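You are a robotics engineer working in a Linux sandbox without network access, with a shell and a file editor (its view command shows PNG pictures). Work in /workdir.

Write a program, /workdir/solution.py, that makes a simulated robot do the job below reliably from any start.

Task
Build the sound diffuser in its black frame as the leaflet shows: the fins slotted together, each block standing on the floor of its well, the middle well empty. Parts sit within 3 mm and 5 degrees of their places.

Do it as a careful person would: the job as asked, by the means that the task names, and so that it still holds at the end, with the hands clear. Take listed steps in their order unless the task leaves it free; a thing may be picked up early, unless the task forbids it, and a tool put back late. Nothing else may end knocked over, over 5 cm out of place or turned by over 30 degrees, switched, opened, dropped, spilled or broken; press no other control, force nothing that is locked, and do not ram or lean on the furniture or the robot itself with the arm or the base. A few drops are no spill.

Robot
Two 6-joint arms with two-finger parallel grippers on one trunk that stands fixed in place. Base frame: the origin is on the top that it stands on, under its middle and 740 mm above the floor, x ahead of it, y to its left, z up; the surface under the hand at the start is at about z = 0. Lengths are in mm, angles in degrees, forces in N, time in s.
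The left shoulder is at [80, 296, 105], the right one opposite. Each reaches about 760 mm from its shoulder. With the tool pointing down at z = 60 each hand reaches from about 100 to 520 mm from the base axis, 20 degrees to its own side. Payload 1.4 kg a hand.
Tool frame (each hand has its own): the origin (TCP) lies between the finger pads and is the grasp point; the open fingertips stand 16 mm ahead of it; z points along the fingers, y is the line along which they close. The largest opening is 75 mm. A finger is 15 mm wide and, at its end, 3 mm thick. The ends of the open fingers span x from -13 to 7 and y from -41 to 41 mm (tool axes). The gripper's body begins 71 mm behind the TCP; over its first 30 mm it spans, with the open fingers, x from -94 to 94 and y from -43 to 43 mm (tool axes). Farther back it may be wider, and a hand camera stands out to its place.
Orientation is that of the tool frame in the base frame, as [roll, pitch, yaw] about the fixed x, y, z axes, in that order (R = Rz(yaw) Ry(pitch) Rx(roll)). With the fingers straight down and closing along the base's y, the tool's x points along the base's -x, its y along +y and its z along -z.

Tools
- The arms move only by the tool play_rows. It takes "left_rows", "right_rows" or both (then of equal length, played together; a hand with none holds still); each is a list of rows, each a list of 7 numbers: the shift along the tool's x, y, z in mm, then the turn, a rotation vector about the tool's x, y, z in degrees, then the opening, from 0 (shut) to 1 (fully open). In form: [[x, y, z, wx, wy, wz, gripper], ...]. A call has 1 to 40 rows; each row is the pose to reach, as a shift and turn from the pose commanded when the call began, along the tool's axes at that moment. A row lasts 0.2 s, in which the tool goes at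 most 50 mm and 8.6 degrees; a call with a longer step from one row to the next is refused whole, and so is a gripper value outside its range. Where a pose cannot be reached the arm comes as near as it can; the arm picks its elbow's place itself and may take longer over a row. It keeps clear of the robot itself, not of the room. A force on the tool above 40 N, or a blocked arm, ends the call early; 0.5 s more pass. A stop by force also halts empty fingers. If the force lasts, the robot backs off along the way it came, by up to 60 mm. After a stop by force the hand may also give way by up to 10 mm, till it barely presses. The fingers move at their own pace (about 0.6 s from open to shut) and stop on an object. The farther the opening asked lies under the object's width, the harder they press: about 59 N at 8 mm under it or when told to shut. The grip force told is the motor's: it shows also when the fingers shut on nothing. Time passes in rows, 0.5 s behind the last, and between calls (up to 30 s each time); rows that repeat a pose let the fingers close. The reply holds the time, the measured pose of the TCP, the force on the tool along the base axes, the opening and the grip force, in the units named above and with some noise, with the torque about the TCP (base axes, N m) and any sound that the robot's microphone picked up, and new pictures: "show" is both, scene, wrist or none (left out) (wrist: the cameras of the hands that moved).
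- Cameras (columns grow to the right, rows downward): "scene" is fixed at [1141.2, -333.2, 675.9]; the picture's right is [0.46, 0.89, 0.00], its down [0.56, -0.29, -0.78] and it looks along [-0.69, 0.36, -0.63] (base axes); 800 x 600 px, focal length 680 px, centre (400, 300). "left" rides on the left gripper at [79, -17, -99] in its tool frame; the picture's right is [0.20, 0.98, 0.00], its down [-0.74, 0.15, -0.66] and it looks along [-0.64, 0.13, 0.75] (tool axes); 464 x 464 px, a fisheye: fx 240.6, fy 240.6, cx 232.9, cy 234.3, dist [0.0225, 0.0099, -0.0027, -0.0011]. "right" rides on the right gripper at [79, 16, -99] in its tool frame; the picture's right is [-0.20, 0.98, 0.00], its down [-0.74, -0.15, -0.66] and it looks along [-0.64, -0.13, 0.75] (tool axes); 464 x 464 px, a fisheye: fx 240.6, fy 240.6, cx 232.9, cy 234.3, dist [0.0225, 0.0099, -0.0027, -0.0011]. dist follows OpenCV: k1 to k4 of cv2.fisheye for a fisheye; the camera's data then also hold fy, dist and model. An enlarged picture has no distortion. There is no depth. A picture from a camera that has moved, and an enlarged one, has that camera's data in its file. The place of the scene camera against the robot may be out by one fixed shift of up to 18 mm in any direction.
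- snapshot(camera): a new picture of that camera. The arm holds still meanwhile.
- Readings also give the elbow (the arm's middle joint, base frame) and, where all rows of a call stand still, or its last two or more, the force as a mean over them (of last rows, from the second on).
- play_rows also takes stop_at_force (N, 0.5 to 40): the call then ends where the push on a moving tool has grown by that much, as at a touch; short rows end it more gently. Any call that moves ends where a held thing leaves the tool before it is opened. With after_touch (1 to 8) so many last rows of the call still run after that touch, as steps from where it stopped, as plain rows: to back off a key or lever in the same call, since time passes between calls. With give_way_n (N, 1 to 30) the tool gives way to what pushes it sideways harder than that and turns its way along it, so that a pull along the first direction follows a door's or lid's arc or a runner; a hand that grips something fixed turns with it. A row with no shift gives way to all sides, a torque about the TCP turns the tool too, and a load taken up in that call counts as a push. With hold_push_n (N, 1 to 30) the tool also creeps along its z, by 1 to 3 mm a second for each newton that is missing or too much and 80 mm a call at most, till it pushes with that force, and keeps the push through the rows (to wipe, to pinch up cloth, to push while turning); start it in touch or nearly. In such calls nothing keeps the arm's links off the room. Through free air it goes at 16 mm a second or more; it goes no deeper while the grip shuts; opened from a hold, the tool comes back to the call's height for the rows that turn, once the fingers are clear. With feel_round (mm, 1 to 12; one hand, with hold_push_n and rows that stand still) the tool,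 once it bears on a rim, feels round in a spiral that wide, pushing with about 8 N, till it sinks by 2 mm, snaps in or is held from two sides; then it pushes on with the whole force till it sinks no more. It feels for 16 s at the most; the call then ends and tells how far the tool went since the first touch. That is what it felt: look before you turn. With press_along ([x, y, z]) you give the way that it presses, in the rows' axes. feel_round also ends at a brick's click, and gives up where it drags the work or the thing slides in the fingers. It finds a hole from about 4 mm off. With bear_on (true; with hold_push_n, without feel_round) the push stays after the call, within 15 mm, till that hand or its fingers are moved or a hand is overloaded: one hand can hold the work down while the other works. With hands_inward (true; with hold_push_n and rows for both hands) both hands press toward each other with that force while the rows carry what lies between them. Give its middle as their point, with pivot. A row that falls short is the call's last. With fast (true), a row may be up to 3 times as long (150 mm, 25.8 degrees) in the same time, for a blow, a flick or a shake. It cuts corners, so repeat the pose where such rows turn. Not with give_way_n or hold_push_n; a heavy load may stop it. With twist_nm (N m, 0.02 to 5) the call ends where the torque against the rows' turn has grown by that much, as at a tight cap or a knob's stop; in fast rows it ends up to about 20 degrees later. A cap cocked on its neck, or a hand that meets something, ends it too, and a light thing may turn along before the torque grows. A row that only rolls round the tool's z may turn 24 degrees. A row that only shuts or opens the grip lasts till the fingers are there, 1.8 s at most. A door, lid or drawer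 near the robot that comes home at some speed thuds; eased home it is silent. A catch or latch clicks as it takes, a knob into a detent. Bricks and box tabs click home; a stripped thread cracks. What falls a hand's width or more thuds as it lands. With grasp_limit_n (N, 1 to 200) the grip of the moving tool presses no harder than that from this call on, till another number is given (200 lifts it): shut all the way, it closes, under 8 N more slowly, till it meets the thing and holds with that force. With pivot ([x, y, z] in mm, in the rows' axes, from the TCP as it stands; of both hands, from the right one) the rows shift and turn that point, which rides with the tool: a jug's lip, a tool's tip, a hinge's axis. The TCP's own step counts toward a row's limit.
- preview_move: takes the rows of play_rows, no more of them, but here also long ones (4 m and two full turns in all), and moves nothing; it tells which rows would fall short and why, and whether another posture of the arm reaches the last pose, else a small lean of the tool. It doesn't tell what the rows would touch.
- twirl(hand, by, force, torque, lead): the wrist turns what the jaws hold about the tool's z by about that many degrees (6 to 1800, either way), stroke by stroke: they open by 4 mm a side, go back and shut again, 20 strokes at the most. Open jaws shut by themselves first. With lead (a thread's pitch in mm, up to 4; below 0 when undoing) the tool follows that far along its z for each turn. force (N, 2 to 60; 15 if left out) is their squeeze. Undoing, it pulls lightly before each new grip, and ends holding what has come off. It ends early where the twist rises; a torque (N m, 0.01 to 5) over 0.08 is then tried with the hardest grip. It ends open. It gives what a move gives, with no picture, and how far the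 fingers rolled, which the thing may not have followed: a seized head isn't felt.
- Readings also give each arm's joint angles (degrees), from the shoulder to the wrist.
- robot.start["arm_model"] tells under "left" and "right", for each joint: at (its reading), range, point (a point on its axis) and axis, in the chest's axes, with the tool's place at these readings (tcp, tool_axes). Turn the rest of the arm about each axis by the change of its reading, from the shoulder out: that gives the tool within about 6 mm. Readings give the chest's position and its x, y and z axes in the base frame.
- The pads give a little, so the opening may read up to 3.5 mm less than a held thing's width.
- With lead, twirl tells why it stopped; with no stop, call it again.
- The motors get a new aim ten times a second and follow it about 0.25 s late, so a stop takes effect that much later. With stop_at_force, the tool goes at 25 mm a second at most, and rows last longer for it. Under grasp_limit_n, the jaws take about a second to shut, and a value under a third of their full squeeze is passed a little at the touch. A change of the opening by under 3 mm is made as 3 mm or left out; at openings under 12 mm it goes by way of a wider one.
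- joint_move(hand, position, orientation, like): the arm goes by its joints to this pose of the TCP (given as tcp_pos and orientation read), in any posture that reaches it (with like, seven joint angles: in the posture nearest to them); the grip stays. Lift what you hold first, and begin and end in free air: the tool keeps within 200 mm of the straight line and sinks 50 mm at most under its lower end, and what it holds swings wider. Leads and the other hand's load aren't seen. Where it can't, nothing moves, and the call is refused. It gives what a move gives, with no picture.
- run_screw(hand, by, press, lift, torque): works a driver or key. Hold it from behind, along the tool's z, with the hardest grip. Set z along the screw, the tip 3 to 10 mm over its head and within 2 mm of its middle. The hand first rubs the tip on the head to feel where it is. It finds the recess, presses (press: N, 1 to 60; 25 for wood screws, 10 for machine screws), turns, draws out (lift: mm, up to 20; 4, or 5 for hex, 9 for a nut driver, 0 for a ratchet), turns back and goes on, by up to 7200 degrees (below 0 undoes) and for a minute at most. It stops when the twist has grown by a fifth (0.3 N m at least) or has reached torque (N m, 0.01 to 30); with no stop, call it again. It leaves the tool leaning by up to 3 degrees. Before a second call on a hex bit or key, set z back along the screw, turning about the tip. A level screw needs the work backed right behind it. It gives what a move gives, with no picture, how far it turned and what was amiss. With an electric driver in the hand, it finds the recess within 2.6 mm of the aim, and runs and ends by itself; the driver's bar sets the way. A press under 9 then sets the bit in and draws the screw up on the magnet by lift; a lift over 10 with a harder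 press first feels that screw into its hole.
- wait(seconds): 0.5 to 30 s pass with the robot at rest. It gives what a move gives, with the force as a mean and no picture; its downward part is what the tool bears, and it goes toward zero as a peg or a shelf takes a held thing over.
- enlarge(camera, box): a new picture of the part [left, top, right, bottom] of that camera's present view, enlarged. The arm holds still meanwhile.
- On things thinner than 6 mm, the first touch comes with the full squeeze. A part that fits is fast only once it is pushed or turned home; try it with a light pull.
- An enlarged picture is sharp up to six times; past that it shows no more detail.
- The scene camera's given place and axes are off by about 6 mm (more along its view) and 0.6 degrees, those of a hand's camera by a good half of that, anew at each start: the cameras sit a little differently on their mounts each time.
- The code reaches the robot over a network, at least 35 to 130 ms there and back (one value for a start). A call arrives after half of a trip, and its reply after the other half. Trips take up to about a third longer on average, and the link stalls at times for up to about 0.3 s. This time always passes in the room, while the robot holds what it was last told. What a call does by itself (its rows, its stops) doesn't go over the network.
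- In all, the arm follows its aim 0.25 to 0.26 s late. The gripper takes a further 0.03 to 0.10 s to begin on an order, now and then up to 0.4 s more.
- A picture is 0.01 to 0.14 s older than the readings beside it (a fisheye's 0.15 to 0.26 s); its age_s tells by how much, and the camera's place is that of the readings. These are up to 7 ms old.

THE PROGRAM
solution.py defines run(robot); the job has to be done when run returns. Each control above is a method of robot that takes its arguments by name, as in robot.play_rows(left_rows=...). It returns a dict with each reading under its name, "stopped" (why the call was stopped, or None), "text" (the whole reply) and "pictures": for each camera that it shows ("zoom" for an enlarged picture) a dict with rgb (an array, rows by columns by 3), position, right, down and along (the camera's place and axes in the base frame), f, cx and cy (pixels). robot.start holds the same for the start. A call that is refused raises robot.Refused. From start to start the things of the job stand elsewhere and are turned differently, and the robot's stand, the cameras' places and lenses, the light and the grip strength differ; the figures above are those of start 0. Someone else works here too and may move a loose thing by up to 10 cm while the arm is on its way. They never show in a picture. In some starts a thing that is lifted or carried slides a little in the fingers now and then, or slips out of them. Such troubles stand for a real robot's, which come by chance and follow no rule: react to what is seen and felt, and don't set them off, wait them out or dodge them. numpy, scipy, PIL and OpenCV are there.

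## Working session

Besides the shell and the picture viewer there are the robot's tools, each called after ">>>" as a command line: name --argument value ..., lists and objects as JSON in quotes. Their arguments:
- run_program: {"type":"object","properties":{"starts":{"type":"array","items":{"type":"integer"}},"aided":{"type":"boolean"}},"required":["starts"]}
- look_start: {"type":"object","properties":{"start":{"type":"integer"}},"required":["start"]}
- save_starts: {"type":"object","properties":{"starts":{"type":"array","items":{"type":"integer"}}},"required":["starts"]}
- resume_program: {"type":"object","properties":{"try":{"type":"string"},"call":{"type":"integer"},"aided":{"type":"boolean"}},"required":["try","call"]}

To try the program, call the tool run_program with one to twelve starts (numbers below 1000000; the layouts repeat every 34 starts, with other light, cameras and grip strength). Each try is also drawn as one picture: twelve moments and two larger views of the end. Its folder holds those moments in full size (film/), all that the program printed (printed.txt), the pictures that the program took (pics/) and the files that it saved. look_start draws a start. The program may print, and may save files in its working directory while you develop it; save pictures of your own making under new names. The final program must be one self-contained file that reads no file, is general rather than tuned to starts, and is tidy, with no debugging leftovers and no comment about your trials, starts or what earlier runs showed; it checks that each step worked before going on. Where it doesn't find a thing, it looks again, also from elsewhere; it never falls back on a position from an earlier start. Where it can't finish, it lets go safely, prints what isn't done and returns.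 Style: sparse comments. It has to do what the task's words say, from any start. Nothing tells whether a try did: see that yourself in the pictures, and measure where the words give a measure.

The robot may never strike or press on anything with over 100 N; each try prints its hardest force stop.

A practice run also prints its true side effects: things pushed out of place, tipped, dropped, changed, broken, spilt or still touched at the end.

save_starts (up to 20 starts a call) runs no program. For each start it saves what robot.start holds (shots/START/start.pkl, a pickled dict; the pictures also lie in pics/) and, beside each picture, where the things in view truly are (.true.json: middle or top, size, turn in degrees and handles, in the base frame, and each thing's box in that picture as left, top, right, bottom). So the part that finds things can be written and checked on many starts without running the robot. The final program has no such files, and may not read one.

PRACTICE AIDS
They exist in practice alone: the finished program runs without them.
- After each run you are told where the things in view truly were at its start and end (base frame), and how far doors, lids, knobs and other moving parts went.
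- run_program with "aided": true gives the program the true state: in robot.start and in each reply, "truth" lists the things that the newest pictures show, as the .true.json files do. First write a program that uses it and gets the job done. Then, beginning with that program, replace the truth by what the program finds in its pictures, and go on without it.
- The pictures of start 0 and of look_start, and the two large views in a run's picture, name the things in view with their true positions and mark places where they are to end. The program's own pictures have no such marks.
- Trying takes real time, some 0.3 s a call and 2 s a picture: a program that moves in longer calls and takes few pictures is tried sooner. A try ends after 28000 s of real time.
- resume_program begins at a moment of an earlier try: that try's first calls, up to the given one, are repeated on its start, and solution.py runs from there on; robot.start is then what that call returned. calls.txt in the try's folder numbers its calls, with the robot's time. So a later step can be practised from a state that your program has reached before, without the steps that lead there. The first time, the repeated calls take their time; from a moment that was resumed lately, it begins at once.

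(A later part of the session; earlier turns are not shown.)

```bash
cd /workdir && cat src/job.py
```

```text
PATTERN = [['padauk', 'maple', 'walnut', 'bamboo', 'padauk'],
           ['bamboo', 'walnut', None, 'padauk', 'maple'],
           ['walnut', 'maple', 'bamboo', 'maple', 'walnut']]
SEATS = ([('long', planar(0, y * PITCH, 0, FLOOR)) for y in (0.5, -0.5)] +
         [('short', planar(x * PITCH, 0, 90, FLOOR)) for x in (1.5, 0.5, -0.5, -1.5)] +
         [(kind, planar((c - 2) * PITCH, (1 - r) * PITCH, 0, FLOOR))
          for kind in HEIGHT for c in range(4, -1, -1) for r in range(3) if PATTERN[r][c] == kind])
LOOKOUTS = [pose(tool_axes(heading, tilt) @ rot(EX, swing), p) for p, heading, tilt, swing in (
    ((330, -190, 270), -65, -20, -28), ((305, -38, 325), -57, -21, -28), ((520, -90, 250), -60, -15, -42),
    ((440, -300, 300), -90, -10, -40), ((240, 20, 250), -30, -25, -20))]
PARTS = [*LENGTH, *HEIGHT]
TABLE = (50, 820, -410, 300)
# Seen from the rack: where the frame is out of the hand's way, and where a fin is stood for a new grip.
ASIDE, STAND = planar(-280, -200, -12), planar(-275, -325, -8)
GRIP_DEPTH = {'maple': 13.0, 'bamboo': 15.0, 'padauk': 15.0, 'walnut': 22.0}
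TILTS = [*range(0, 135, 5), *range(-120, -45, 10)]
NUDGED = 8, 8
QUARTERS = [planar(0, 0, 90 * k) for k in range(4)]
NOTHING = np.zeros((0, 4))


def choose(options):
    for option in options:
        return option
    raise Trouble('a place is out of reach')


def upright(T, z=0.0):
    return planar(*T[:2, 3], yaw_of(T), z)


def raised(T, z):
    return moved(T, (0, 0, z))


def radius_of(T):
    return math.dist(T[:2, 3], SHOULDER[:2])


def bearing(point):
    return math.degrees(math.atan2(point[1] - SHOULDER[1], point[0] - SHOULDER[0]))


def vantage(point, turn, distance):
    """A pose of the hand at which its camera sees that point past the fingers."""
    R = tool_axes(bearing(point) + turn, np.interp(math.dist(point[:2], SHOULDER[:2]), (500, 700), (25, 55)))
    return within_reach(pose(R, point - R @ (*CAMERA[:2], distance)))


def lying(kind):
    """The pose of a block that lies along x, its middle over the origin."""
    return pose(rot(EY, 90), (-HEIGHT[kind] / 2, 0, BLOCK / 2))


def sides(kind):
    """The turns that bring a block into its own place again."""
    return [flip @ quarter for flip in (np.eye(4), pose(rot(EX, 180), (0, 0, HEIGHT[kind]))) for quarter in QUARTERS]


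def hold(tilt, x, low):
    """A grip in a thing's own frame: the fingertips stand at x and reach down to the height low."""
    R = tool_axes(0, tilt)
    tips = np.array([(-5, 0, 16), (6, 0, 16)]) @ R.T
    return pose(R, (x - (R @ (-1, 0, 10))[0], 0, low - tips[:, 2].min()))


def middle_hold(tilt):
    """A grip on a fin that keeps the fingers inside its middle well."""
    return hold(tilt, (tilt - 19) / 7, FIN_HEIGHT - 14)


def block_hold(kind, tilt):
    return hold(tilt, 0, HEIGHT[kind] - GRIP_DEPTH[kind])


class Job:
    def __init__(self, robot):
        start = robot.start
        reading, pic = read_pose(start), start['pictures']['right']
        self.world = World(reading, inv(reading) @ View(pic).T)
        self.world.observe(self.world.view(pic), self.world.hand)
        self.arm = Arm(robot, self.world)
        self.frame = self.rack = self.home = None
        self.sights = []

    def loose(self, *kinds):
        return [t for t in self.world.things if t.kind in kinds and t.parent in (None, self.rack)]

    def seated(self, *kinds):
        return [t for t in self.world.things if t.kind in kinds and t.parent and t.parent is self.frame]

    def missing(self, kind):
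        return sum(k == kind for k, _ in SEATS) - sum(t.kind == kind for t in self.world.things)

    def empty_seats(self):
        return [(kind, seat) for kind, seat in SEATS if all(apart(t.T, seat)[0] > 15 for t in self.seated(kind))]

    # Looking

    def try_out(self, view, kind, guesses, least, doubt, parent=None):
        """Add a thing to the world at the guess that the picture bears out best, if it does."""
        if guesses:
            thing = self.world.add(kind, guesses[0], parent, 0, 0)
            if self.world.seek(view, thing, guesses, least, doubt):
                return thing
            self.world.remove(thing)

    def find_frame(self, view, like, hidden):
        if self.frame and self.sees_frame(view):
            return True
        facing = yaw_of(self.frame.T) if self.frame else 0
        guesses = [T @ planar(0, 0, 180 * round((facing - yaw_of(T)) / 180))
                   for _, T in spot(view, like['black'], hidden, (*FRAME_SIZE, RIM), 9, (250, 750, -400, 200))[:4]]
        if guesses and self.frame:
            return self.world.seek(view, self.frame, guesses, 0.4, (20, 5))
        if guesses:
            self.frame = self.try_out(view, 'frame', guesses, 0.4, (20, 5))
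        return bool(guesses and self.frame)

    def find_rack(self, view, like, hidden):
        for _, T in spot(view, like['fin'], hidden, (110, 215, 30), 9, (600, 900, -300, 200))[:1]:
            self.rack = self.world.add('rack', T @ planar(0, 0, -180 * round(yaw_of(T) / 180)), None, 0, 0)
            for y in RACK_SLOTS:
                self.world.add('short', planar(0, y, 0, RACK_FLOOR), self.rack, (1, 0.3, 0), 0)
            self.world.seek(view, self.rack, [self.rack.T], 0.2, (10, 5))

    def sort_fins(self, view):
        """Tell the long fins in the rack from the short ones by their overhang."""
        like = likeness(view)['fin']
        overhang = [(x, 0, z) for x in (-95, -88, -81, -74) for z in (12, 20, 28)]
        for fin in sorted(self.loose(*LENGTH), key=lambda f: -lookup(view, like, apply(f.place, overhang)).mean())[:2]:
            fin.kind = 'long'
        self.world.observe(view, self.rack)

    def find_blocks(self, view, like, hidden, kind):
        height = HEIGHT[kind]
        spots = spot(view, like[kind], hidden, (BLOCK, BLOCK, height), 3.5, TABLE)
        if self.home is not None:
            spots += [(score, T @ lying(kind)) for score, T in spot(view, like[kind], hidden, (height, BLOCK, BLOCK), 3.5, TABLE)]
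        spots.sort(key=lambda s: -s[0])
        while self.missing(kind):
            guesses = [T for score, T in spots if score > 0.52 and room([T], core(kind), self.world.things, False) > 0]
            if not (guesses and self.try_out(view, kind, guesses[:10], 0.47, (5, 8))):
                break

    def sight(self):
        """Take a picture and keep it, with the likeness of its colours and with what the hand hides."""
        arm, view = self.arm, self.arm.look()
        if not arm.load:
            self.world.observe(view, self.world.hand)
        self.sights.append((view, likeness(view), covered(view, self.world.bodies([arm.load] if arm.load else []))))
        return self.sights[-1]

    def survey(self):
        """Look over the table from three places, or from more if need be, and find the loose things anew."""
        arm, world = self.arm, self.world
        arm.lift(max(200 - arm.place[2, 3], 20))
        arm.anchor()
        stale, frame_seen, self.sights = self.loose(*HEIGHT), False, []
        for k, goal in enumerate(LOOKOUTS):
            if k > 2 and frame_seen and self.rack and self.missing('short') >= 0 and not any(map(self.missing, HEIGHT)):
                break
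            if room([goal], arm.outline(), self.world.others(world.hand)) < 15:
                continue
            arm.travel(goal)
            while stale:
                world.remove(stale.pop())
            view, like, hidden = self.sight()
            frame_seen |= self.find_frame(view, like, hidden)
            if self.rack:
                world.observe(view, self.rack, 0.3)
            for block in self.loose(*HEIGHT):
                fit = world.fit(view, block)
                if not world.accept(view, fit, 0.3) and fit.count > 30:
                    world.remove(block)
            if not self.rack:
                self.find_rack(view, like, hidden)
            if not self.loose('leaflet'):
                score, T = spot_leaflet(view, like['paper'])
                if score > 0.55:
                    world.add('leaflet', T, None, 0, 0)
            for kind in filter(self.missing, HEIGHT):
                self.find_blocks(view, like, hidden, kind)
            if k >= 2 and self.missing('short') < 0:
                self.sort_fins(view)
        if not (frame_seen and self.rack):
            raise Trouble('the frame or the rack is not to be seen')
        if self.home is None:
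            self.home = self.frame.place

    def look_at(self, point, turn, distance):
        self.arm.opening = OPEN
        self.arm.travel(vantage(point, turn, distance))
        return self.sight()[0]

    def find_seated(self, kind):
        """Look whether a missing part stands in its seat."""
        for turn in (-40, 40):
            view = self.look_at(apply(self.frame.place, (0, 0, 60)), turn, 170)
            self.check_frame(view)
        return self.try_out(view, kind, [seat for k, seat in self.empty_seats() if k == kind], 0.55, None, self.frame)

    def find_fin(self, kind):
        """Look closely for a missing fin along the rack's empty grooves and where fins are stood."""
        view = self.look_at(apply(self.rack.place, (-70, 0, 20)), 10, 90)
        self.world.observe(view, self.rack)
        taken = [fin.T[1, 3] for fin in self.loose(*LENGTH) if fin.parent]
        grooves = [planar(x, y, 0, RACK_FLOOR) for y in RACK_SLOTS for x in range(-90, 21, 10) if all(abs(y - t) > 10 for t in taken)]
        if not self.try_out(view, kind, grooves, 0.38, ((4, 0.3, 0), 0), self.rack):
            stand = self.rack.place @ STAND
            self.try_out(self.look_at(stand[:3, 3], 30, 150), kind, [stand], 0.5, NUDGED)

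    def find_tumbled(self, kind):
        """Look closely for a missing block that lies anyhow on other things."""
        world = self.world
        known = world.bodies([t for t in world.things if t.kind == kind])[:-1]
        score, T = spot_tumbled([(view, np.where(hidden | covered(view, known), np.float32(0.4), like[kind]))
                                 for view, like, hidden in self.sights], (BLOCK, BLOCK, HEIGHT[kind]), TABLE)
        block = None
        for turn in (30, -30) if score > 0.25 else ():
            view = self.look_at(apply(T, (0, 0, HEIGHT[kind] / 2)), turn, 120)
            self.sees_frame(view)
            if block:
                world.observe(view, block, 0.35)
            else:
                block = self.try_out(view, kind, [T], 0.4, ((4, 4, 4), 6))
        return block

    def sees_frame(self, view):
        self.world.loosen(self.frame, (0.4, 0.4, 0), (0, 0, 0.2))
        fit = self.world.best_fit(view, self.frame, NUDGED)
        jumped = fit.doubt and apart(fit.D @ self.frame.place, self.frame.place)[0] > 12
        return not jumped and self.world.accept(view, fit, 0.34)

    def check_frame(self, view):
        if not self.sees_frame(view):
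            raise Trouble('the frame is not where it was')

    def check_part(self, view, part, least, doubt=None):
        if not self.world.observe(view, part, least, doubt):
            self.world.remove(part)
            raise Trouble(f'a {part.kind} part is not where it was')

    def check_held(self, view, thing, slide=8):
        across = np.rint(np.abs(thing.T[1, :3]))
        if not self.world.observe(view, thing, 0.25, ((5, 5, slide) * (1 - across), 8 * across), 0.12):
            raise Trouble(f'a {thing.kind} part is not seen in the fingers')

    def watch(self, thing, slide=0):
        """See anew how the held part stands to the frame. How far it has slid down shows only while its foot is free."""
        view = self.arm.look()
        self.check_frame(view)
        self.check_held(view, thing, slide)

    def height_over(self, thing, seat):
        """How far the higher end of a part stands above its seat."""
        half = LENGTH.get(thing.kind, 0) / 2
        return apply(inv(self.frame.place @ seat) @ thing.place, [(-half, 0, 0), (half, 0, 0)])[:, 2].max()

    # Holding

    def shut_on(self, width):
        if not -2.5 < self.arm.grip(0) - width < 4:
            raise Trouble('the fingers missed')

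    def attach(self, thing):
        """Note that the fingers have squared and centred a thing between them."""
        T = inv(self.arm.place) @ thing.place
        k = np.abs(T[1, :3]).argmax()
        T = turned(T, np.cross(T[:3, k] * np.sign(T[1, k]), EY), math.degrees(1), (0, 0, 10))
        T = moved(T, (0, -T[1, 3], 0))
        self.world.put(thing, T, self.world.hand, 1.5 - 1.1 * np.eye(3)[k], 0.7)

    def carry(self, thing, T):
        """The pose of the hand at which the held thing stands at T."""
        return T @ inv(thing.T)

    def set_down(self, thing, T, opening, squeeze=FULL_SQUEEZE):
        arm = self.arm
        goal = self.carry(thing, T)
        arm.line(raised(goal, 15), raised(goal, -2), mm=5, learn=0, squeeze=squeeze)
        high = (arm.place - goal)[2, 3]
        if high > 17:
            arm.lift(30)
            raise Trouble('something is in the way')
        if high > 6:
            arm.line(raised(arm.place, -2), learn=0, squeeze=squeeze)
        self.world.leave(thing, moved(T, (thing.place - T)[:3, 3] * (1, 1, 0)), *level_sigmas(T, 1.5, 1.5))
        arm.grip(opening)

    # Blocks

    def block_grips(self, block, poses, gap, wanted, without=(), rolls=(0,)):
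        """For each tilt, the cost and the turn of the best grip with which a block goes through these poses."""
        others, best = self.world.others(block, *without), {}
        for tilt, side, roll in itertools.product(TILTS, sides(block.kind), rolls):
            turn = side @ planar(0, 0, roll) @ planar(-math.copysign(roll / 4, tilt), 0)
            way = [T @ turn @ block_hold(block.kind, tilt) for T in poses]
            T, top = way[-1], (poses[-1] @ side)[2, 2]
            if top > -0.5 and abs(T[2, 1]) < 0.5 and T[2, 2] < -0.3 and easy(way):
                clear = room(rise(T, T[2, 3] + 110, 22), hand_points(gap), others)
                q, stretch = joints(T)
                cost = abs(q[5]) / 8 + abs(q[4] - 90) / 3 + 5 * max(wanted - clear, 0) + max(30 - stretch, 0) / 2 + 2 * abs(roll)
                if clear > 0 and cost < best.get(tilt, (math.inf,))[0]:
                    best[tilt] = cost, turn
        return best

    def pick_grips(self, block, *without):
        """A lying block may also be taken askew, for the fingers roll it square as they shut."""
        rolls = (0,) if block.place[2, 2] > 0.9 else (0, -14, 14, -28, 28)
        return self.block_grips(block, [raised(block.place, 30), block.place], 56, 8, without, rolls)

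    def take_block(self, block, picks, places):
        """Lift a block with the best grip that also serves where it goes, and name its sides as they will stand there."""
        arm = self.arm
        tilt = min(picks.keys() & places.keys(), key=lambda t: picks[t][0] + places[t][0] + abs(t - 10) / 2)
        grip = picks[tilt][1] @ block_hold(block.kind, tilt)
        arm.opening = 58
        arm.travel(within_reach(raised(block.place @ grip, 40)))
< truncated lines 320-397 >
...    arm.line(arm.place, learn=0)
            arm.grip(opening)
            self.world.put(part, seat, self.frame, 0.3, 0.3)
            arm.lift(40)
            view = arm.look()
            self.check_frame(view)
            self.check_part(view, part, 0.2, ((0, 0, 4), (0, 2, 0)))
            if self.height_over(part, seat) < 3:
                return self.world.put(part, seat, self.frame, 0.3, 0.3)
        self.world.remove(part)
        raise Trouble(f'a {part.kind} part stays above its seat')

    def fill_well(self, kind, seat):
        for _ in range(4):
            blocks = sorted(self.loose(kind), key=lambda b: radius_of(b.place))
            way = [self.frame.place @ seat @ step for step in self.way_in(seat)[:-1] + [np.eye(4)]]
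            places = self.block_grips(blocks[0], way, 44, 3)
            for block in blocks:
                picks = self.pick_grips(block)
                if picks.keys() & places.keys():
                    self.take_block(block, picks, places)
                    return self.seat_block(block, seat)
            if self.frame_astray() and self.pick_grips(blocks[0]):
                self.move_frame(self.rack.place @ ASIDE)
            else:
                self.dig_out(blocks[0])
        raise Trouble(f'no grip brings a {kind} block into its well')

    def dig_out(self, block):
        """Set a block aside, after moving the neighbours or the frame that keep the fingers from it."""
        body = swept([block.place], balls(shell(block.kind)))

        def gap(thing):
            return room([np.eye(4)], body, [thing], False)

        for _ in range(4):
            if self.set_aside(block):
                return
            near = sorted((other for other in self.loose(*HEIGHT) if other is not block and gap(other) < 70), key=gap)
            if self.pick_grips(block, *near):
                any(self.set_aside(other, body + (0, 0, 0, 70)) for other in near)
            elif body[:, 2].min() < 8 and self.pick_grips(block, self.frame, *near):
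                goals = [self.frame.place @ turn @ planar(50, 0) @ inv(turn) for turn in QUARTERS]
                self.move_frame(max(goals, key=lambda T: gap(Thing('frame', T))), block)
        raise Trouble(f'a {block.kind} block is out of reach')

    # The frame

    def frame_astray(self):
        mm, degrees = apart(self.frame.place, self.rack.place @ ASIDE)
        return mm > 22 or degrees > 7

    def handles(self):
        """Grips on the frame's wall or on a part in it, with what they hold and its width."""
        for tilt in range(10, 56, 5):
            yield planar(0, 6 - FRAME_SIZE[1] / 2) @ hold(tilt, 0, FLOOR + 5), self.frame, 12
            for fin in self.seated('long'):
                yield fin.T @ middle_hold(tilt), fin, 4
            for block, quarter in itertools.product(self.seated(*HEIGHT), QUARTERS):
                yield block.T @ quarter @ block_hold(block.kind, tilt), block, BLOCK

    def clear(self, cloud):
        """Move the blocks that stand in this cloud of balls."""
        cloud = cloud[cloud[:, 2] - cloud[:, 3] < HEIGHT['walnut'] + 15]
        for block in self.loose(*HEIGHT):
            if room([np.eye(4)], cloud, [block], False) < 8 and not self.set_aside(block, cloud):
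                raise Trouble(f'a {block.kind} block is in the way')

    def move_frame(self, goal, *stuck):
        arm, frame = self.arm, self.frame
        way = [frame.place] + between(frame.place, goal, 25, 6)
        grip, width = choose((grip, width) for grip, part, width in self.handles()
                             if easy([raised(T @ grip, z) for T in (frame.place, goal) for z in (0, 40)])
                             and room([frame.place @ grip], hand_points(width + 14), [t for t in self.seated(*SHAPES) if t is not part]) > 3
                             and room([T @ grip for T in way], hand_points(width + 18), stuck) > 8)
        self.clear(np.vstack([self.fin_space(), swept(way[1:], balls(shell('frame'))), swept([T @ grip for T in way], hand_points(width))]))
        arm.opening = width + 18
        arm.travel(raised(frame.place @ grip, 40))
        self.check_frame(arm.look())
        arm.line(raised(frame.place @ grip, 20), frame.place @ grip, mm=8)
        self.shut_on(width)
        held, shift = inv(arm.place) @ frame.place, (goal - frame.place)[:3, 3]
        arm.line(moved(goal, 9 * shift / np.linalg.norm(shift) - EZ) @ inv(held), mm=8, learn=0)
        self.world.leave(frame, upright(arm.place @ held), (4, 4, 0), (0, 0, 4))
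        arm.grip(width + 14)
        arm.lift(60)
        self.check_frame(arm.look())

    def push_home(self):
        """Push the finished diffuser toward its first place, with both fingertips on its wall."""
        arm, frame = self.arm, self.frame
        push = planar(0, -FRAME_SIZE[1] / 2 - 6, 90) @ hold(52, 0, 15)
        turn = np.clip(yaw_of(inv(frame.place) @ self.home), -10, 10)
        goal = planar(*self.home[:2, 3], yaw_of(frame.place) + turn) @ push
        arm.opening = OPEN
        arm.travel(raised(frame.place @ planar(0, -25) @ push, 25))
        self.check_frame(arm.look())
        arm.line(frame.place @ planar(0, -12) @ push, frame.place @ push, goal, mm=8, learn=0)
        arm.line(moved(goal, 0.8 * (goal - arm.place)[:3, 3] * (1, 1, 0)), mm=8, learn=0)
        self.world.leave(frame, upright(arm.place @ inv(push)), (6, 6, 0), (0, 0, 5))
        arm.line(raised(frame.place @ planar(0, -30) @ push, 30), learn=0)
        self.check_frame(arm.look())

    # Fins

    def fin_way(self, fin):
        """Poses of the hand that take a fin out of the rack. The farther it is, the less of its corner is pinched, and the more askew."""
        pinches = [(20, 0), (17, 0), (14, 0), (14, 2), (14, 4)] + [(12 - skew / 6, skew) for skew in range(4, 27, 2)]
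        for (depth, skew), tilt in itertools.product(pinches, np.arange(52, 61, 0.5)):
            corner = fin.place @ planar(depth - LENGTH[fin.kind] / 2, 0, 0, FIN_HEIGHT - 2.5 - 0.6 * depth)
            # With this roll the fingertip's edge lies flat on the fin.
            R = rot(EX, skew / math.tan(math.radians(tilt)) + min(skew, 2)) @ tool_axes(skew, tilt)
            first, square = (corner @ pose(S, -16 * S[:, 2]) for S in (R, tool_axes(0, tilt + skew / 6)))
            if apply(first, CAMERA)[2] > 20.5 and easy([first], 7 - skew / 5):
                out = choose(T for T in (moved(square, (-back, 0, 14)) for back in range(8, 110, 3)) if easy([T], 12))
                return [first, moved(first, (-0.5 * skew, 0, 2)), out, moved(out, (-20, 0, 45))]
        raise Trouble('a fin is out of reach')

    def stand_space(self, kind, stand):
        poses = [stand @ hold(54, x - LENGTH[kind] / 2, 13) for x in (5, 35, 65)]
        return np.vstack([swept(poses, hand_points(24)), swept([stand], balls(shell(kind)) + (0, 0, 0, 20))])

    def fin_space(self):
        """Balls that fill the room which the hand needs till all fins are out of the rack."""
        clouds = [NOTHING]
        for fin in self.loose(*LENGTH):
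            if fin.parent:
                poses = [moved(T, (-back, 0, 0)) for T in self.fin_way(fin)[:3] for back in (0, 22)]
                clouds += [swept(poses, hand_points(24)), self.stand_space(fin.kind, self.rack.place @ STAND)]
        return np.vstack(clouds)

    def draw_fin(self, fin):
        arm, world = self.arm, self.world
        arm.opening = 24
        arm.travel(moved(self.fin_way(fin)[0], (-22, 0, 22)))
        view = arm.look()
        world.observe(view, self.rack)
        world.observe(view, fin)
        first, *out = self.fin_way(fin)
        arm.line(moved(first, (-11, 0, 5)), mm=4, learn=0)
        arm.creep(first)
        arm.grip(0)
        self.attach(fin)
        if world.gap < 1.5:
            raise Trouble('the fingers missed a fin')
        arm.line(*out, mm=5, learn=0)

    def stand_fin(self, fin, stand):
        """Set a fin down on its edge, far end first where the camera would else touch the table. A light grip lets it level itself."""
        low = max(23 - apply(self.carry(fin, stand), CAMERA)[2], 0)
        pitch = math.degrees(low / (LENGTH[fin.kind] + 110))
        self.set_down(fin, stand @ turned(np.eye(4), EY, pitch, (LENGTH[fin.kind] / 2, 0, 0)), 13, 12)
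        fin.T = upright(fin.T)

    def grip_middle(self, fin, seat):
        """Take a fin that stands on the table by its middle."""
        arm, world = self.arm, self.world
        grip = choose(g for g in map(middle_hold, range(10, 54, 2))
                      if easy([raised(T @ g, z) for T in (fin.place, self.frame.place @ seat) for z in (0, 55)], 7))
        if arm.opening != 13:
            arm.opening = 30
            arm.travel(within_reach(raised(fin.place @ grip, 35)))
            self.check_part(arm.look(), fin, 0.35, NUDGED)
        for _ in range(3):
            arm.line(moved(fin.place @ grip, (-15, 0, -4 if arm.opening == 13 else 16)), fin.place @ grip, mm=6)
            self.shut_on(4)
            self.attach(fin)
            view = arm.look()
            self.check_frame(view)
            if not world.seek(view, fin, [fin.T @ planar(x, 0) for x in range(-15, 16, 3)], 0.3, ((1, 0, 0), 0)):
                raise Trouble('a fin is not seen in the fingers')
            if abs((inv(fin.T) - grip)[0, 3]) < 4:
                return arm.lift(30)
            arm.grip(13)
            world.leave(fin, upright(fin.place), (1, 1, 0), (0, 0, 1))
        raise Trouble('the fingers miss the middle of a fin')

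    def seat_fin(self, fin, seat):
        """Dip the near end into its groove, draw it against the groove's back, level the fin and push it down."""
        arm = self.arm
        lean, clear, dip, entry, back, side = (3, 28, 12, 2, 2, 0) if fin.kind == 'long' else (6, 45, 19, -0.3, 1, 0.7)
        aim, near_end = side * EY, -LENGTH[fin.kind] / 2 * EX

        def at(x, z, pitch=lean, yaw=0):
            return self.carry(fin, self.frame.place @ seat @ turned(pose(rot(EY, -pitch), aim + (x, 0, z)), EZ, yaw, near_end))

        arm.travel(within_reach(at(entry, clear + 10)), 10)
        for swing in (0, 1.5, -1.5):
            self.watch(fin, 8)
            arm.line(at(entry, clear), at(back, dip), mm=4, learn=0)
            self.watch(fin)
            miss = apply(inv(self.frame.place @ seat), fin.place[:3, 3]) - back * EX
            arm.line(at(-5, dip), at(-5, 9, 0, swing), at(-4.5, 6, 0, -swing), at(-4, 1, 0), at(-1, -9, 0), mm=2.5, learn=0)
            self.watch(fin)
            if self.height_over(fin, seat) < 4:
                return self.release(fin, seat, 16)
            aim = aim - np.clip(miss, -2, 2) * (1, 1, 0)
            arm.line(raised(arm.place, 20), within_reach(at(entry, clear + 10)), mm=8)
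        raise Trouble('a fin does not go in')

    def fill_grooves(self, kind, seat):
        if self.frame_astray():
            self.move_frame(self.rack.place @ ASIDE)
        self.clear(self.fin_space())
        fin = min(self.loose(kind), key=lambda f: (f.parent is not None, f.place[1, 3]))
        if fin.parent:
            self.draw_fin(fin)
            self.arm.travel(self.carry(fin, raised(self.rack.place @ STAND, 35)), 24)
            self.check_frame(self.arm.look())
            self.stand_fin(fin, self.rack.place @ STAND)
        self.grip_middle(fin, seat)
        self.seat_fin(fin, seat)

    # The whole job

    def put_down(self, thing):
        """Leave the held thing at a free place on the table."""
        arm, others = self.arm, self.world.others(thing)
        if thing.kind in LENGTH:
            drag = [Thing('frame', T) for T in between(self.frame.place, self.rack.place @ ASIDE, 25, 6)]
            stands = [self.rack.place @ moved(STAND, (x, y, 0)) for x in (0, -40, 40) for y in range(0, 320, 20)]
            stand = max((T for T in stands if easy([self.carry(thing, T)])),
                        key=lambda T: min(room([np.eye(4)], self.stand_space(thing.kind, T), others + drag, False), 5))
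            arm.travel(self.carry(thing, raised(stand, 35)), 24)
            self.stand_fin(thing, stand)
            arm.grip(24)
            return arm.lift(45)
        places = (T @ side for laid in (np.eye(4), lying(thing.kind))
                  for T in self.free_spots(thing, NOTHING, laid) for side in sides(thing.kind))
        self.put_block(thing, choose(T for T in places if easy([self.carry(thing, raised(T, z)) for z in (0, 25)])
                                     and room([self.carry(thing, T)], hand_points(52), others) > 3))

    def recover(self):
        arm = self.arm
        if arm.load and arm.grip(0) < 1.5:
            self.world.remove(arm.load)
        if not arm.load:
            arm.grip(min(max(self.world.gap + 12, 24), OPEN))
        self.survey()
        if arm.load:
            self.put_down(arm.load)

    def work(self):
        for kind in filter(self.missing, PARTS):
            if self.find_seated(kind):
                continue
            if kind in LENGTH:
                self.find_fin(kind)
            elif block := self.find_tumbled(kind):
                self.dig_out(block)
        for kind, seat in self.empty_seats():
            if not self.loose(kind):
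                raise Trouble(f'no {kind} part is to be seen')
            (self.fill_grooves if kind in LENGTH else self.fill_well)(kind, seat)
        for _ in range(3):
            if (inv(self.frame.place) @ self.home)[1, 3] > 20:
                self.push_home()
        self.arm.travel(LOOKOUTS[0])

    def let_go(self):
        """Leave whatever is held, at a free place or else on what lies below it, and raise the hand."""
        arm = self.arm
        with contextlib.suppress(Trouble, ValueError):
            if arm.load:
                self.put_down(arm.load)
        with contextlib.suppress(Trouble):
            if arm.load:
                drop = swept([arm.place], arm.outline())[:, 2].min()
                arm.line(raised(arm.place, -drop), mm=4, learn=0, stop_at_force=15)
        with contextlib.suppress(Trouble):
            arm.grip(min(self.world.gap + 12, OPEN))
            arm.lift(max(200 - arm.place[2, 3], 20))

    def finish(self, step):
        """Work on through setbacks, looking anew after each, till all is done or one part has failed too often."""
        setbacks = collections.Counter()
        while max(setbacks.values(), default=0) < 8:
            try:
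                step()
                return self.work()
            except (Trouble, ValueError) as trouble:
                print(f'Setback: {trouble}')
                setbacks[len(self.empty_seats())] += 1
                step = self.recover
        self.let_go()


def run(robot):
    job = Job(robot)
    park_left(robot)
    job.finish(job.survey)
    left = collections.Counter(kind for kind, _ in job.empty_seats())
    if left:
        print('Not done. Parts still to be placed:', ', '.join(f'{n} {kind}' for kind, n in left.items()))
    else:
        print('The diffuser is built.')
```

```bash
cd /workdir && sed -n 308,402p src/job.py
```

```text
    def pick_grips(self, block, *without):
        """A lying block may also be taken askew, for the fingers roll it square as they shut."""
        rolls = (0,) if block.place[2, 2] > 0.9 else (0, -14, 14, -28, 28)
        return self.block_grips(block, [raised(block.place, 30), block.place], 56, 8, without, rolls)

    def take_block(self, block, picks, places):
        """Lift a block with the best grip that also serves where it goes, and name its sides as they will stand there."""
        arm = self.arm
        tilt = min(picks.keys() & places.keys(), key=lambda t: picks[t][0] + places[t][0] + abs(t - 10) / 2)
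        grip = picks[tilt][1] @ block_hold(block.kind, tilt)
        arm.opening = 58
        arm.travel(within_reach(raised(block.place @ grip, 40)))
        self.check_part(arm.look(), block, 0.45, NUDGED)
        goal = block.place @ grip
        arm.line(moved(goal, 22 * (EZ - goal[2, 1] * goal[:3, 1])), goal, mm=8)
        self.shut_on(BLOCK)
        block.T = block.T @ picks[tilt][1] @ inv(places[tilt][1])
        self.attach(block)
        arm.lift(25)

    def free_spots(self, block, cloud, laid):
        """Places for a block on the table, outside that cloud, the roomiest first."""
        others, body = self.world.others(block), balls(shell(block.kind))
        spots = [planar(x, y, bearing((x, y))) @ laid
                 for x in range(150, 700, 15) for y in np.arange((self.rack.place @ STAND)[1, 3], 150, 15)]

        def merit(T):
            free = min(room([T], body, others, False), room([np.eye(4)], cloud, [Thing(block.kind, T)], False) + 20)
            return min(free, 45) - abs(radius_of(T) - 300) / 40

        return sorted((T for T in spots if 200 < radius_of(T) < 570), key=merit, reverse=True)[:60:4]

    def put_block(self, block, T):
        self.arm.travel(self.carry(block, raised(T, 25)), 24)
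        self.check_held(self.arm.look(), block)
        self.set_down(block, T, 52)
        self.arm.lift(35)

    def set_aside(self, block, cloud=NOTHING):
        """Stand a block at a free place. One that lies and can't be stood up at once is laid where it can."""
        picks = self.pick_grips(block)
        for laid in (np.eye(4), QUARTERS[1] @ lying(block.kind)) if picks else ():
            for T in self.free_spots(block, cloud, laid):
                places = self.block_grips(block, [raised(T, 25), T], 52, 6)
                if picks.keys() & places.keys() and any(0 <= tilt < 70 for tilt in places):
                    self.take_block(block, picks, places)
                    self.put_block(block, T)
                    return True
        return False

    def way_in(self, seat):
        """Poses of a block, seen from its seat: leaning, it dips into the well, slides against the fins there and is righted."""
        def beside(d):
            return max([HEIGHT[t.kind] for t in self.seated(*HEIGHT) if math.dist(t.T[:3, 3], seat[:3, 3] + PITCH * d) < 15] + [44])

        inner = np.r_[np.abs(seat[:2, 3]) < (1.5 * PITCH, 0.5 * PITCH), False]
        side = np.where(inner, [1 if beside(e) < beside(-e) else -1 for e in (EX, EY, EZ)], -np.sign(seat[:3, 3])) * (1, 1, 0)
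        hover = max(map(beside, (EX, -EX, EY, -EY))) + 12
        steps = ((0, -4, hover, 0), (0, -4, 42, 7), (-3.5, -4, 38, 7), (-3.5, -4, 27, 7), (5.5, 5, 27, 7), (4, 4, 22, 1.5),
                 (1, 1, 12, 0), (0, 0, -8, 0))
        return [moved(turned(np.eye(4), np.cross(EZ, side * inner), lean, side * BLOCK / 2), side * np.where(inner, a, b) + z * EZ)
                for a, b, z, lean in steps]

    def seat_block(self, block, seat):
        arm, way = self.arm, self.way_in(seat)

        def at(step, shift=(0, 0, 0)):
            return self.carry(block, self.frame.place @ seat @ moved(step, shift))

        arm.travel(within_reach(raised(at(way[0]), 15)), 28)
        for shift, yaw in (((0, 0, 0), 0), ((1.5, 1.5, -2), 1.5), ((-1.5, -1.5, -2), -1.5)):
            self.watch(block, 8)
            arm.line(at(way[0], (0, 0, -6)), at(way[1]), mm=6, learn=0)
            self.watch(block)
            arm.line(*(at(planar(0, 0, yaw) @ step, shift) for step in way[2:]), mm=2.5, learn=0)
            self.watch(block)
            if self.height_over(block, seat) < 6:
                return self.release(block, seat, 46)
            arm.line(raised(arm.place, 15), at(way[0]), mm=8)
        raise Trouble(f'a {block.kind} block does not go in')

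    def release(self, part, seat, opening):
        """Let go of a part in its seat. If it is then seen to stand high, press it down once more."""
        arm, grip = self.arm, self.arm.place
        for again in range(3):
            if again:
                arm.line(raised(grip, 15), grip, mm=8)
                arm.grip(0)
                arm.line(raised(grip, -12), mm=3, learn=0)
            arm.line(arm.place, learn=0)
            arm.grip(opening)
            self.world.put(part, seat, self.frame, 0.3, 0.3)
            arm.lift(40)
            view = arm.look()
            self.check_frame(view)
```

```bash
cd /workdir && cat src/kin.py src/shapes.py src/space.py src/arm.py
```

```text
import collections
import contextlib
import functools
import itertools
import math

import cv2
import numpy as np
from scipy.spatial import ConvexHull
from scipy.spatial.transform import Rotation

EX, EY, EZ = np.eye(3)


def rot(axis, degrees):
    return cv2.Rodrigues(np.asarray(axis, float) * math.radians(degrees))[0]


def pose(R=None, p=(0, 0, 0)):
    T = np.eye(4)
    if R is not None:
        T[:3, :3] = R
    T[:3, 3] = p
    return T


def inv(T):
    return pose(T[:3, :3].T, -T[:3, :3].T @ T[:3, 3])


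def apply(T, P):
    return np.asarray(P, float) @ T[:3, :3].T + T[:3, 3]


def rotvec(R):
    return np.degrees(Rotation.from_matrix(R).as_rotvec())


def tool_axes(heading, tilt):
    """Fingers leaning by tilt from straight down toward heading, closing on a level line."""
    return rot(EZ, heading) @ rot(EY, -tilt) @ np.diag([-1.0, 1.0, -1.0])


SHOULDER, CAMERA = np.array([60.0, -300, 105]), (79.0, 16.0, -99.0)
LOW = np.array([-148, -88, 14, -88, 2, -118.0])
HIGH = np.array([173, 118, 170, 88, 178, 118.0])


def joints(T):
    """The right arm's joint angles for a tool pose, and the stretch (mm) left in it."""
    x, z = T[:3, 0], T[:3, 2]
    w = T[:3, 3] - 166.3 * z - 44 * x - SHOULDER
    az = math.atan2(w[1], w[0])
    er = np.array([math.cos(az), math.sin(az), 0])
    et = np.array([-er[1], er[0], 0])
    lean = math.atan2(z @ er, -z[2])
    r = math.hypot(w[0], w[1]) - 20 - 74 * math.sin(lean)
    h = w[2] + 74 * math.cos(lean)
    d = math.hypot(r, h)
    a, b = 264.0, 252.24
    bend = math.acos(np.clip((d * d - a * a - b * b) / (2 * a * b), -1, 1))
    q2 = math.degrees(math.atan2(r, h) - math.atan2(b * math.sin(bend), a + b * math.cos(bend)))
    q3 = math.degrees(bend) + 13.76
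    q4 = 180 - math.degrees(lean) - q2 - q3
    q5 = 90 - math.degrees(math.asin(np.clip(z @ et, -1, 1)))
    x0 = -(math.cos(lean) * er + math.sin(lean) * EZ)
    q6 = math.degrees(math.atan2(np.cross(x0, x) @ z, x0 @ x))
    return np.array([math.degrees(az), q2, q3, q4, q5, q6]), a + b - d


def cramp(T, q):
    """How far the hand and its camera are from meeting the arm's own shoulder."""
    out = rot(EZ, q[0]) @ EX
    upper = math.sin(math.radians(q[1])) * out + math.cos(math.radians(q[1])) * EZ
    camera = apply(T, CAMERA) - SHOULDER - 20 * out
    radius = math.dist(T[:2, 3], SHOULDER[:2])
    return min(np.linalg.norm(camera - max(camera @ upper, 0) * upper) - 67, radius - 120, max(3 * (145 - q[2]), radius - 190))


def chain(q):
    """The right arm at these angles: the tool's pose, and each joint's axis and a point on it."""
    points = np.array([(60, -300, 64), (80, -300, 105), (80, -300, 369), (325, -300, 429), (325, -300, 355), (325, -300, 355.0)])
    axes = np.array([EZ, EY, EY, EY, -EX, -EZ])
    T = np.eye(4)
    for i, turn in enumerate(np.asarray(q) - (0, 0, 90, 90, 90, 0)):
        points[i], axes[i] = apply(T, points[i]), T[:3, :3] @ axes[i]
        T = pose(None, points[i]) @ pose(rot(axes[i], turn)) @ pose(None, -points[i]) @ T
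    return T @ pose(tool_axes(0, 0), (281, -300, 188.7)), axes, points
PITCH, FLOOR, RIM, FIN_HEIGHT, BLOCK = 41.0, 18.0, 36.0, 34.0, 36.0
FRAME_SIZE = (225.0, 143.0)
RACK_SIZE = (100.0, 230.0)
RACK_FLOOR, RACK_TOP = 5.0, 14.0
HEIGHT = {'maple': 50.0, 'bamboo': 68.0, 'padauk': 86.0, 'walnut': 104.0}
LENGTH = {'long': 210.0, 'short': 128.0}
TONE = {'table': (0, 0, 0), 'black': (-0.75, 0.27, -0.01), 'fin': (-0.23, 0.84, 0.07), 'maple': (0.2, 0.53, 0.04),
        'bamboo': (-0.25, 1.37, 0.26), 'padauk': (-0.55, 1.35, -0.23), 'walnut': (-0.78, 0.8, -0.03),
        'paper': (0.45, 0.3, 0.0)}
MATERIALS = list(TONE) + ['hand']


class Solid:
    """A convex body: its corners, its face planes (n.p <= d) and its edges."""

    def __init__(self, corners):
        self.corners = np.array(corners, float)
        eq = np.unique(np.round(ConvexHull(self.corners).equations, 6), axis=0)
        self.n, self.d = eq[:, :3], -eq[:, 3]
        on = (np.abs(self.corners @ self.n.T - self.d) < 1e-3).astype(int)
        i, j = np.nonzero(np.triu(on @ on.T >= 2, 1))
        self.edges = np.stack([self.corners[i], self.corners[j]], 1)


def box(xs, ys, zs):
    return Solid([(x, y, z) for x in xs for y in ys for z in zs])


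def tooth(a, b, foot, end, across, along_x=True, cut=(1.5, 1.5)):
    """A strip from a to b whose free end has chamfered corners."""
    back = math.copysign(1, foot - end)
    outline = {(a, foot), (b, foot), (a, end + back * cut[0]), (a + cut[0], end),
               (b, end + back * cut[1]), (b - cut[1], end)}
    return Solid([(u, v, z) if along_x else (v, u, z) for u, z in outline for v in across])


def spans(half, wells, slot=4.5):
    """The stretches between the slots of a row of wells."""
    cuts = [(i - (wells - 2) / 2) * PITCH for i in range(wells - 1)]
    return list(zip([-half] + [c + slot / 2 for c in cuts], [c - slot / 2 for c in cuts] + [half]))


def frame_solids():
    x, y = FRAME_SIZE[0] / 2, FRAME_SIZE[1] / 2
    solids = [box((-x, x), (-y, y), (0, FLOOR))]
    for s in (-1, 1):
        solids += [box((-x, x), (s * (y - 7), s * y), (FLOOR, RIM)), box((s * (x - 7), s * x), (7 - y, y - 7), (FLOOR, RIM))]
        solids += [tooth(a, b, FLOOR, RIM, (s * (y - 12), s * (y - 7))) for a, b in spans(x - 7, 5)]
        solids += [tooth(a, b, FLOOR, RIM, (s * (x - 12), s * (x - 7)), False) for a, b in spans(y - 12, 3)]
    return solids


def fin_solids(kind):
    half, mid = LENGTH[kind] / 2, FIN_HEIGHT / 2
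    wells, spine, end = (5, 0, FIN_HEIGHT) if kind == 'long' else (3, FIN_HEIGHT, 0)
    return [box((-half, half), (-2, 2), (spine, mid))] + [tooth(a, b, mid, end, (-2, 2)) for a, b in spans(half, wells)]


RACK_SLOTS = [(k - 2.5) * 38.0 for k in range(6)]


def rack_solids():
    x, y = RACK_SIZE[0] / 2, RACK_SIZE[1] / 2
    bars = zip([-y] + [s + 2.5 for s in RACK_SLOTS], [s - 2.5 for s in RACK_SLOTS] + [y])
    return [box((-x, x), (-y, y), (0, RACK_FLOOR))] + [box((-x, x), ys, (RACK_FLOOR, RACK_TOP)) for ys in bars]


def hand_solids(gap, grow=0.0):
    """Fingers and body in the tool frame."""
    solids = [box((-96 - grow, 10 + grow), (-46 - grow, 46 + grow), (-170, -66 + grow))]
    for s in (-1, 1):
        for levels in (((16, -5, 3), (5, -13, 5), (-18, -23, 10)), ((-18, -23, 10), (-42, -48, 18)),
                       ((-42, -48, 18), (-58, -94, 24), (-71, -94, 24))):
            solids.append(Solid([(x, s * y, z + grow * (z > 10)) for z, back, thick in levels
                                 for x in (back - grow, 7 + grow) for y in (gap / 2 - grow, gap / 2 + thick + grow)]))
    return solids


def tip_solids(gap):
    return [Solid([(x, s * (gap / 2 + y), z) for z, back, thick in ((16, -5, 2.75), (-6, -24, 6.65))
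                   for x in (back, 6) for y in (0, thick)]) for s in (-1, 1)]


SHAPES = {'frame': frame_solids(), 'rack': rack_solids(), 'long': fin_solids('long'), 'short': fin_solids('short'),
          'leaflet': [box((-210, 210), (0, 4), (0, 297))], **{kind: [box((-18, 18), (-18, 18), (0, h))] for kind, h in HEIGHT.items()}}
MATERIAL = {'frame': 'black', 'rack': 'fin', 'long': 'fin', 'short': 'fin', 'leaflet': 'paper', **{kind: kind for kind in HEIGHT}}
def frame_bounds():
    x, y = FRAME_SIZE[0] / 2, FRAME_SIZE[1] / 2
    return [((-x, -y, 0), (x, y, FLOOR)), ((-x, -y, 0), (x, 12 - y, RIM)), ((-x, y - 12, 0), (x, y, RIM)),
            ((-x, -y, 0), (12 - x, y, RIM)), ((x - 12, -y, 0), (x, y, RIM))]


def extent(kind):
    corners = np.concatenate([s.corners for s in SHAPES[kind]])
    return corners.min(0), corners.max(0)


BOUNDS = {kind: np.array(frame_bounds() if kind == 'frame' else [extent(kind)]) for kind in SHAPES}
LEFT_ARM = np.eye(4), np.array([(-20, 235, 0), (135, 370, 400)])


@functools.cache
def hand_points(gap):
    """Balls (x, y, z, radius) in the tool frame that outline the fingers, the hand's body and the camera."""
    points = []
    for z in (16, 11, 5, -3, -10, -18, -26, -34, -42, -50, -58, -68):
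        back, thick = (np.interp(-z, (-16, -5, 18, 42, 58), v) for v in ((-5, -13, -23, -48, -94), (3, 5, 10, 18, 24)))
        points += [(x, s * y, z, 0) for x in np.linspace(back, 6, 3 - int(back / 20)) for y in (gap / 2, gap / 2 + thick) for s in (-1, 1)]
    points += [(x, y, z, 8) for x in np.linspace(-88, 2, 6) for y in np.linspace(-38, 38, 5) for z in (-76, -110, -150)
               if z == -76 or x in (-88, 2) or abs(y) == 38]
    points += [(*CAMERA, 18.5), (60, 12, -112, 12), (40, 8, -124, 12), (20, 4, -136, 12), (-44, 0, -175, 45)]
    return np.array(points, float)


@functools.cache
def shell(kind):
    """Points on the box round a thing."""
    low, high = extent(kind)
    grid = np.stack(np.meshgrid(*(np.linspace(a, b, 2 + int((b - a) / 14)) for a, b in zip(low, high))), -1).reshape(-1, 3)
    return grid[(np.isclose(grid, low) | np.isclose(grid, high)).any(1)]


def core(kind):
    """A ball well inside a thing."""
    low, high = extent(kind)
    return np.array([(*(low + high) / 2, (high - low).min() / 3)])


def balls(points):
    return np.pad(points, ((0, 0), (0, 1)))


def swept(poses, shape):
    return np.vstack([np.column_stack([apply(T, shape[:, :3]), shape[:, 3]]) for T in poses] or [shape[:0]])


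def room(poses, shape, things, table=True):
    """The least distance between a shape of balls, taken through these poses, and the things, the trunk or the table."""
    cloud = swept(poses, shape)
    P, radius = cloud[:, :3], cloud[:, 3]
    least = (np.hypot(P[:, 0], P[:, 1]) - np.interp(P[:, 2], (45, 52, 95, 110), (46, 32, 32, 16)) - radius).min(initial=100)
    if table:
        least = (P[:, 2] - radius).min(initial=least)
    for T, (low, high) in [LEFT_ARM] + [(t.place, b) for t in things for b in BOUNDS[t.kind]]:
        over = np.abs(apply(inv(T), P) - (low + high) / 2) - (high - low) / 2
        least = (np.linalg.norm(np.maximum(over, 0), axis=1) + np.minimum(over.max(1), 0) - radius).min(initial=least)
    return least
MIRROR = np.diag([1.0, -1, 1, 1])
OPEN, FULL_SQUEEZE = 75.0, 200


class Trouble(Exception):
    """A step did not work."""


def read_pose(reply, hand='right'):
    return pose(Rotation.from_euler('xyz', reply[hand + '_orientation'], degrees=True).as_matrix(), reply[hand + '_tcp_pos'])


def moved(T, d):
    return pose(None, d) @ T


def turned(T, axis, degrees, point):
    return pose(None, point) @ pose(rot(axis, degrees)) @ pose(None, -np.asarray(point)) @ T


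def apart(A, B):
    return np.linalg.norm(A[:3, 3] - B[:3, 3]), np.linalg.norm(rotvec(A[:3, :3].T @ B[:3, :3]))


def between(A, B, mm=8.0, degrees=4.0):
    """Poses on the straight way from A to B, without A."""
    w = rotvec(B[:3, :3] @ A[:3, :3].T)
    n = math.ceil(max(*np.array(apart(A, B)) / (mm, degrees), 0.1))
    return [pose(rot(w, k / n) @ A[:3, :3], A[:3, 3] + (B[:3, 3] - A[:3, 3]) * k / n) for k in range(1, n + 1)]


def sweep(a, b, mm=28.0, degrees=5.5):
    """Postures on the way by the joints from a to b, without a."""
    n = 1
    while True:
        way = [a + (b - a) * k / n for k in range(n + 1)]
        poses = [chain(q)[0] for q in way]
        worst = np.max([np.array(apart(A, B)) / (mm, degrees) for A, B in zip(poses, poses[1:])])
        if worst <= 1:
            return way[1:]
        n = max(n + 1, int(n * worst))


def rows_for(start, poses, opening):
    steps = [inv(start) @ T for T in poses]
    return [[float(v) for v in (*S[:3, 3], *rotvec(S[:3, :3]), opening / OPEN)] for S in steps]


def within_reach(T):
    """The pose nearest to T, leaning outward and drawn in as far as the arm needs."""
    for _ in range(60):
        q, stretch = joints(T)
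        out = rot(EZ, q[0]) @ EX
        if stretch < 6:
            T = moved(T, -6 * out)
        elif q[3] > 82:
            T = turned(T, np.cross(out, EZ), 2, T[:3, 3])
        else:
            break
    return T


def rise(T, height, step=15.0):
    """Poses from T straight up to that height, leaning as the arm needs."""
    lift = max(height - T[2, 3], 0)
    return [T] + [within_reach(moved(T, (0, 0, z))) for z in np.linspace(0, lift, 1 + math.ceil(lift / step))[1:]]


def easy(poses, stretch=10.0):
    """Whether the arm reaches these poses with something to spare."""
    return all(left > stretch and (q > LOW + 6).all() and (q < HIGH - 6).all() and cramp(T, q) > 12
               for T, (q, left) in zip(poses, map(joints, poses)))


def park_left(robot):
    """Raise the idle left hand above everything on the table."""
    start = read_pose(robot.start, 'left')
    x, y, z = start[:3, 3]
    way = [joints(MIRROR @ start @ MIRROR)[0]]
    for p, tilt in (((min(x, 300), -y, z + 25), 10), ((300, -300, 320), 40), ((360, -320, 400), 55)):
        way += sweep(way[-1], joints(within_reach(pose(tool_axes(0, tilt), p)))[0])
    robot.play_rows(left_rows=rows_for(start, [MIRROR @ chain(q)[0] @ MIRROR for q in way[1:]], OPEN))


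class Arm:
    """The right arm. Friction makes each joint trail its aim, so the aim leads by what was last found."""

    def __init__(self, robot, world):
        self.robot, self.world, self.reply = robot, world, robot.start
        self.aim, self.opening = world.q.copy(), OPEN
        self.lead = np.array([[-0.25, -0.9, -0.75, -0.5, -0.45, -0.33], [0.25, 0.9, 0.4, 0.7, 0.45, 0.33]])

    @property
    def place(self):
        return self.world.hand.place

    @property
    def load(self):
        return next((t for t in self.world.things if t.parent is self.world.hand), None)

    def outline(self):
        """Balls round the hand and its load, in the tool frame."""
        load = [balls(apply(self.load.T, shell(self.load.kind)))] if self.load else []
        return np.vstack([hand_points(round(max(self.world.gap, self.opening)))] + load)

    def call(self, control, **arguments):
        try:
            self.reply = getattr(self.robot, control)(**arguments)
        except self.robot.Refused as refusal:
            raise Trouble(str(refusal))
        self.world.follow(read_pose(self.reply))
        self.world.gap = self.reply['right_finger_gap']
        return self.reply

    def anchor(self):
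        """Give the arm an absolute aim where it stands, in free air."""
        T = self.world.reading
        angles = Rotation.from_matrix(T[:3, :3]).as_euler('xyz', degrees=True)
        aim = self.world.q.copy()
        self.call('joint_move', hand='right', position=T[:3, 3].tolist(), orientation=angles.tolist())
        self.aim = aim

    def play(self, aims, squeeze=FULL_SQUEEZE, **how):
        way = [self.aim]
        for q in aims:
            way += sweep(way[-1], q, 47, 8.2)
        while len(way) > 1:
            part, way = way[1:41], way[40:]
            rows = rows_for(chain(self.aim)[0], [chain(q)[0] for q in part], self.opening)
            reply = self.call('play_rows', right_rows=rows, grasp_limit_n=squeeze, **how)
            if reply['stopped'] or 'right hand out of reach' in reply['text']:
                self.aim = self.world.q.copy()
                raise Trouble(reply['stopped'] or 'the arm fell short')
            self.aim = part[-1]

    def run(self, way, learn=0.2, **how):
        """Bring the readings through these postures."""
        aims, last = [], self.world.q
        slack, travel = np.clip(self.aim - last, *(1.4 * self.lead)), np.zeros(6)
        for q in way:
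            step = np.where(np.abs(q - last) > 0.12, q - last, 0)
            travel = np.where(step * travel < 0, 0, travel) + step
            slack = np.where(step, self.lead[np.int32(step > 0), range(6)], slack)
            last = last + step
            aims.append(last + slack)
        for q in way[:-1]:
            self.world.pass_by(q)
        self.play(aims, **how)
        gain = learn * (np.abs(travel) > 1.5)
        self.lead[np.int32(travel > 0), range(6)] += gain * np.clip(last - self.world.q, -0.5, 0.5)

    def reaches(self, T):
        q = self.world.readings_for(T)
        return joints(T)[1] > 0 and (q > LOW).all() and (q < HIGH).all() and cramp(T, q) > 0

    def posture(self, T):
        if not self.reaches(T):
            raise Trouble('a pose is out of reach')
        return self.world.readings_for(T)

    def line(self, *poses, mm=12.0, **how):
        way, last = [], self.place
        for T in poses:
            way, last = way + between(last, T, mm), T
        self.run([self.posture(T) for T in way], **how)

    def creep(self, T):
        """Go slowly to a pose near the end of the arm's reach, and lower the shoulder if the hand has stuck above it."""
        self.line(T, T, T, mm=3, learn=0)
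        for _ in range(2):
            high = (self.place - T)[2, 3]
            if high > 2.5:
                step = np.eye(6)[1] * math.degrees(min(high - 1, 5) / math.dist(T[:2, 3], SHOULDER[:2]))
                self.play([self.aim + step * k for k in (0.33, 0.67, 1, 1)])

    def lift(self, mm):
        self.line(*rise(self.place, self.place[2, 3] + mm)[1:], mm=16, learn=0)

    def travel(self, goal, margin=16.0):
        """Go up, over and down again, as low as keeps the hand and its load clear of everything."""
        world, start, shape = self.world, self.place, self.outline()
        others = world.others(world.hand)
        for least in (margin, margin / 2, 3):
            for height in np.arange(min(start[2, 3], goal[2, 3]), 420, 15):
                up, down = rise(start, height), rise(goal, height)[::-1]
                if not all(map(self.reaches, up[1:] + down)):
                    break
                over = sweep(world.readings_for(up[-1]), world.readings_for(down[0]))
                poses = [world.base @ chain(q + world.basis @ world.errors)[0] for q in over]
                if room([up[-1]] + poses, shape, others) > least and min(map(cramp, poses, over)) > 5:
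                    return self.run([self.posture(T) for T in up[1:]] + over + [self.posture(T) for T in down[1:]])
        raise Trouble('there is no free way')

    def grip(self, opening):
        self.opening = opening
        self.play([self.aim])
        return self.world.gap

    def look(self):
        self.play([self.aim], show='wrist')
        return self.world.view(self.reply['pictures']['right'])
```

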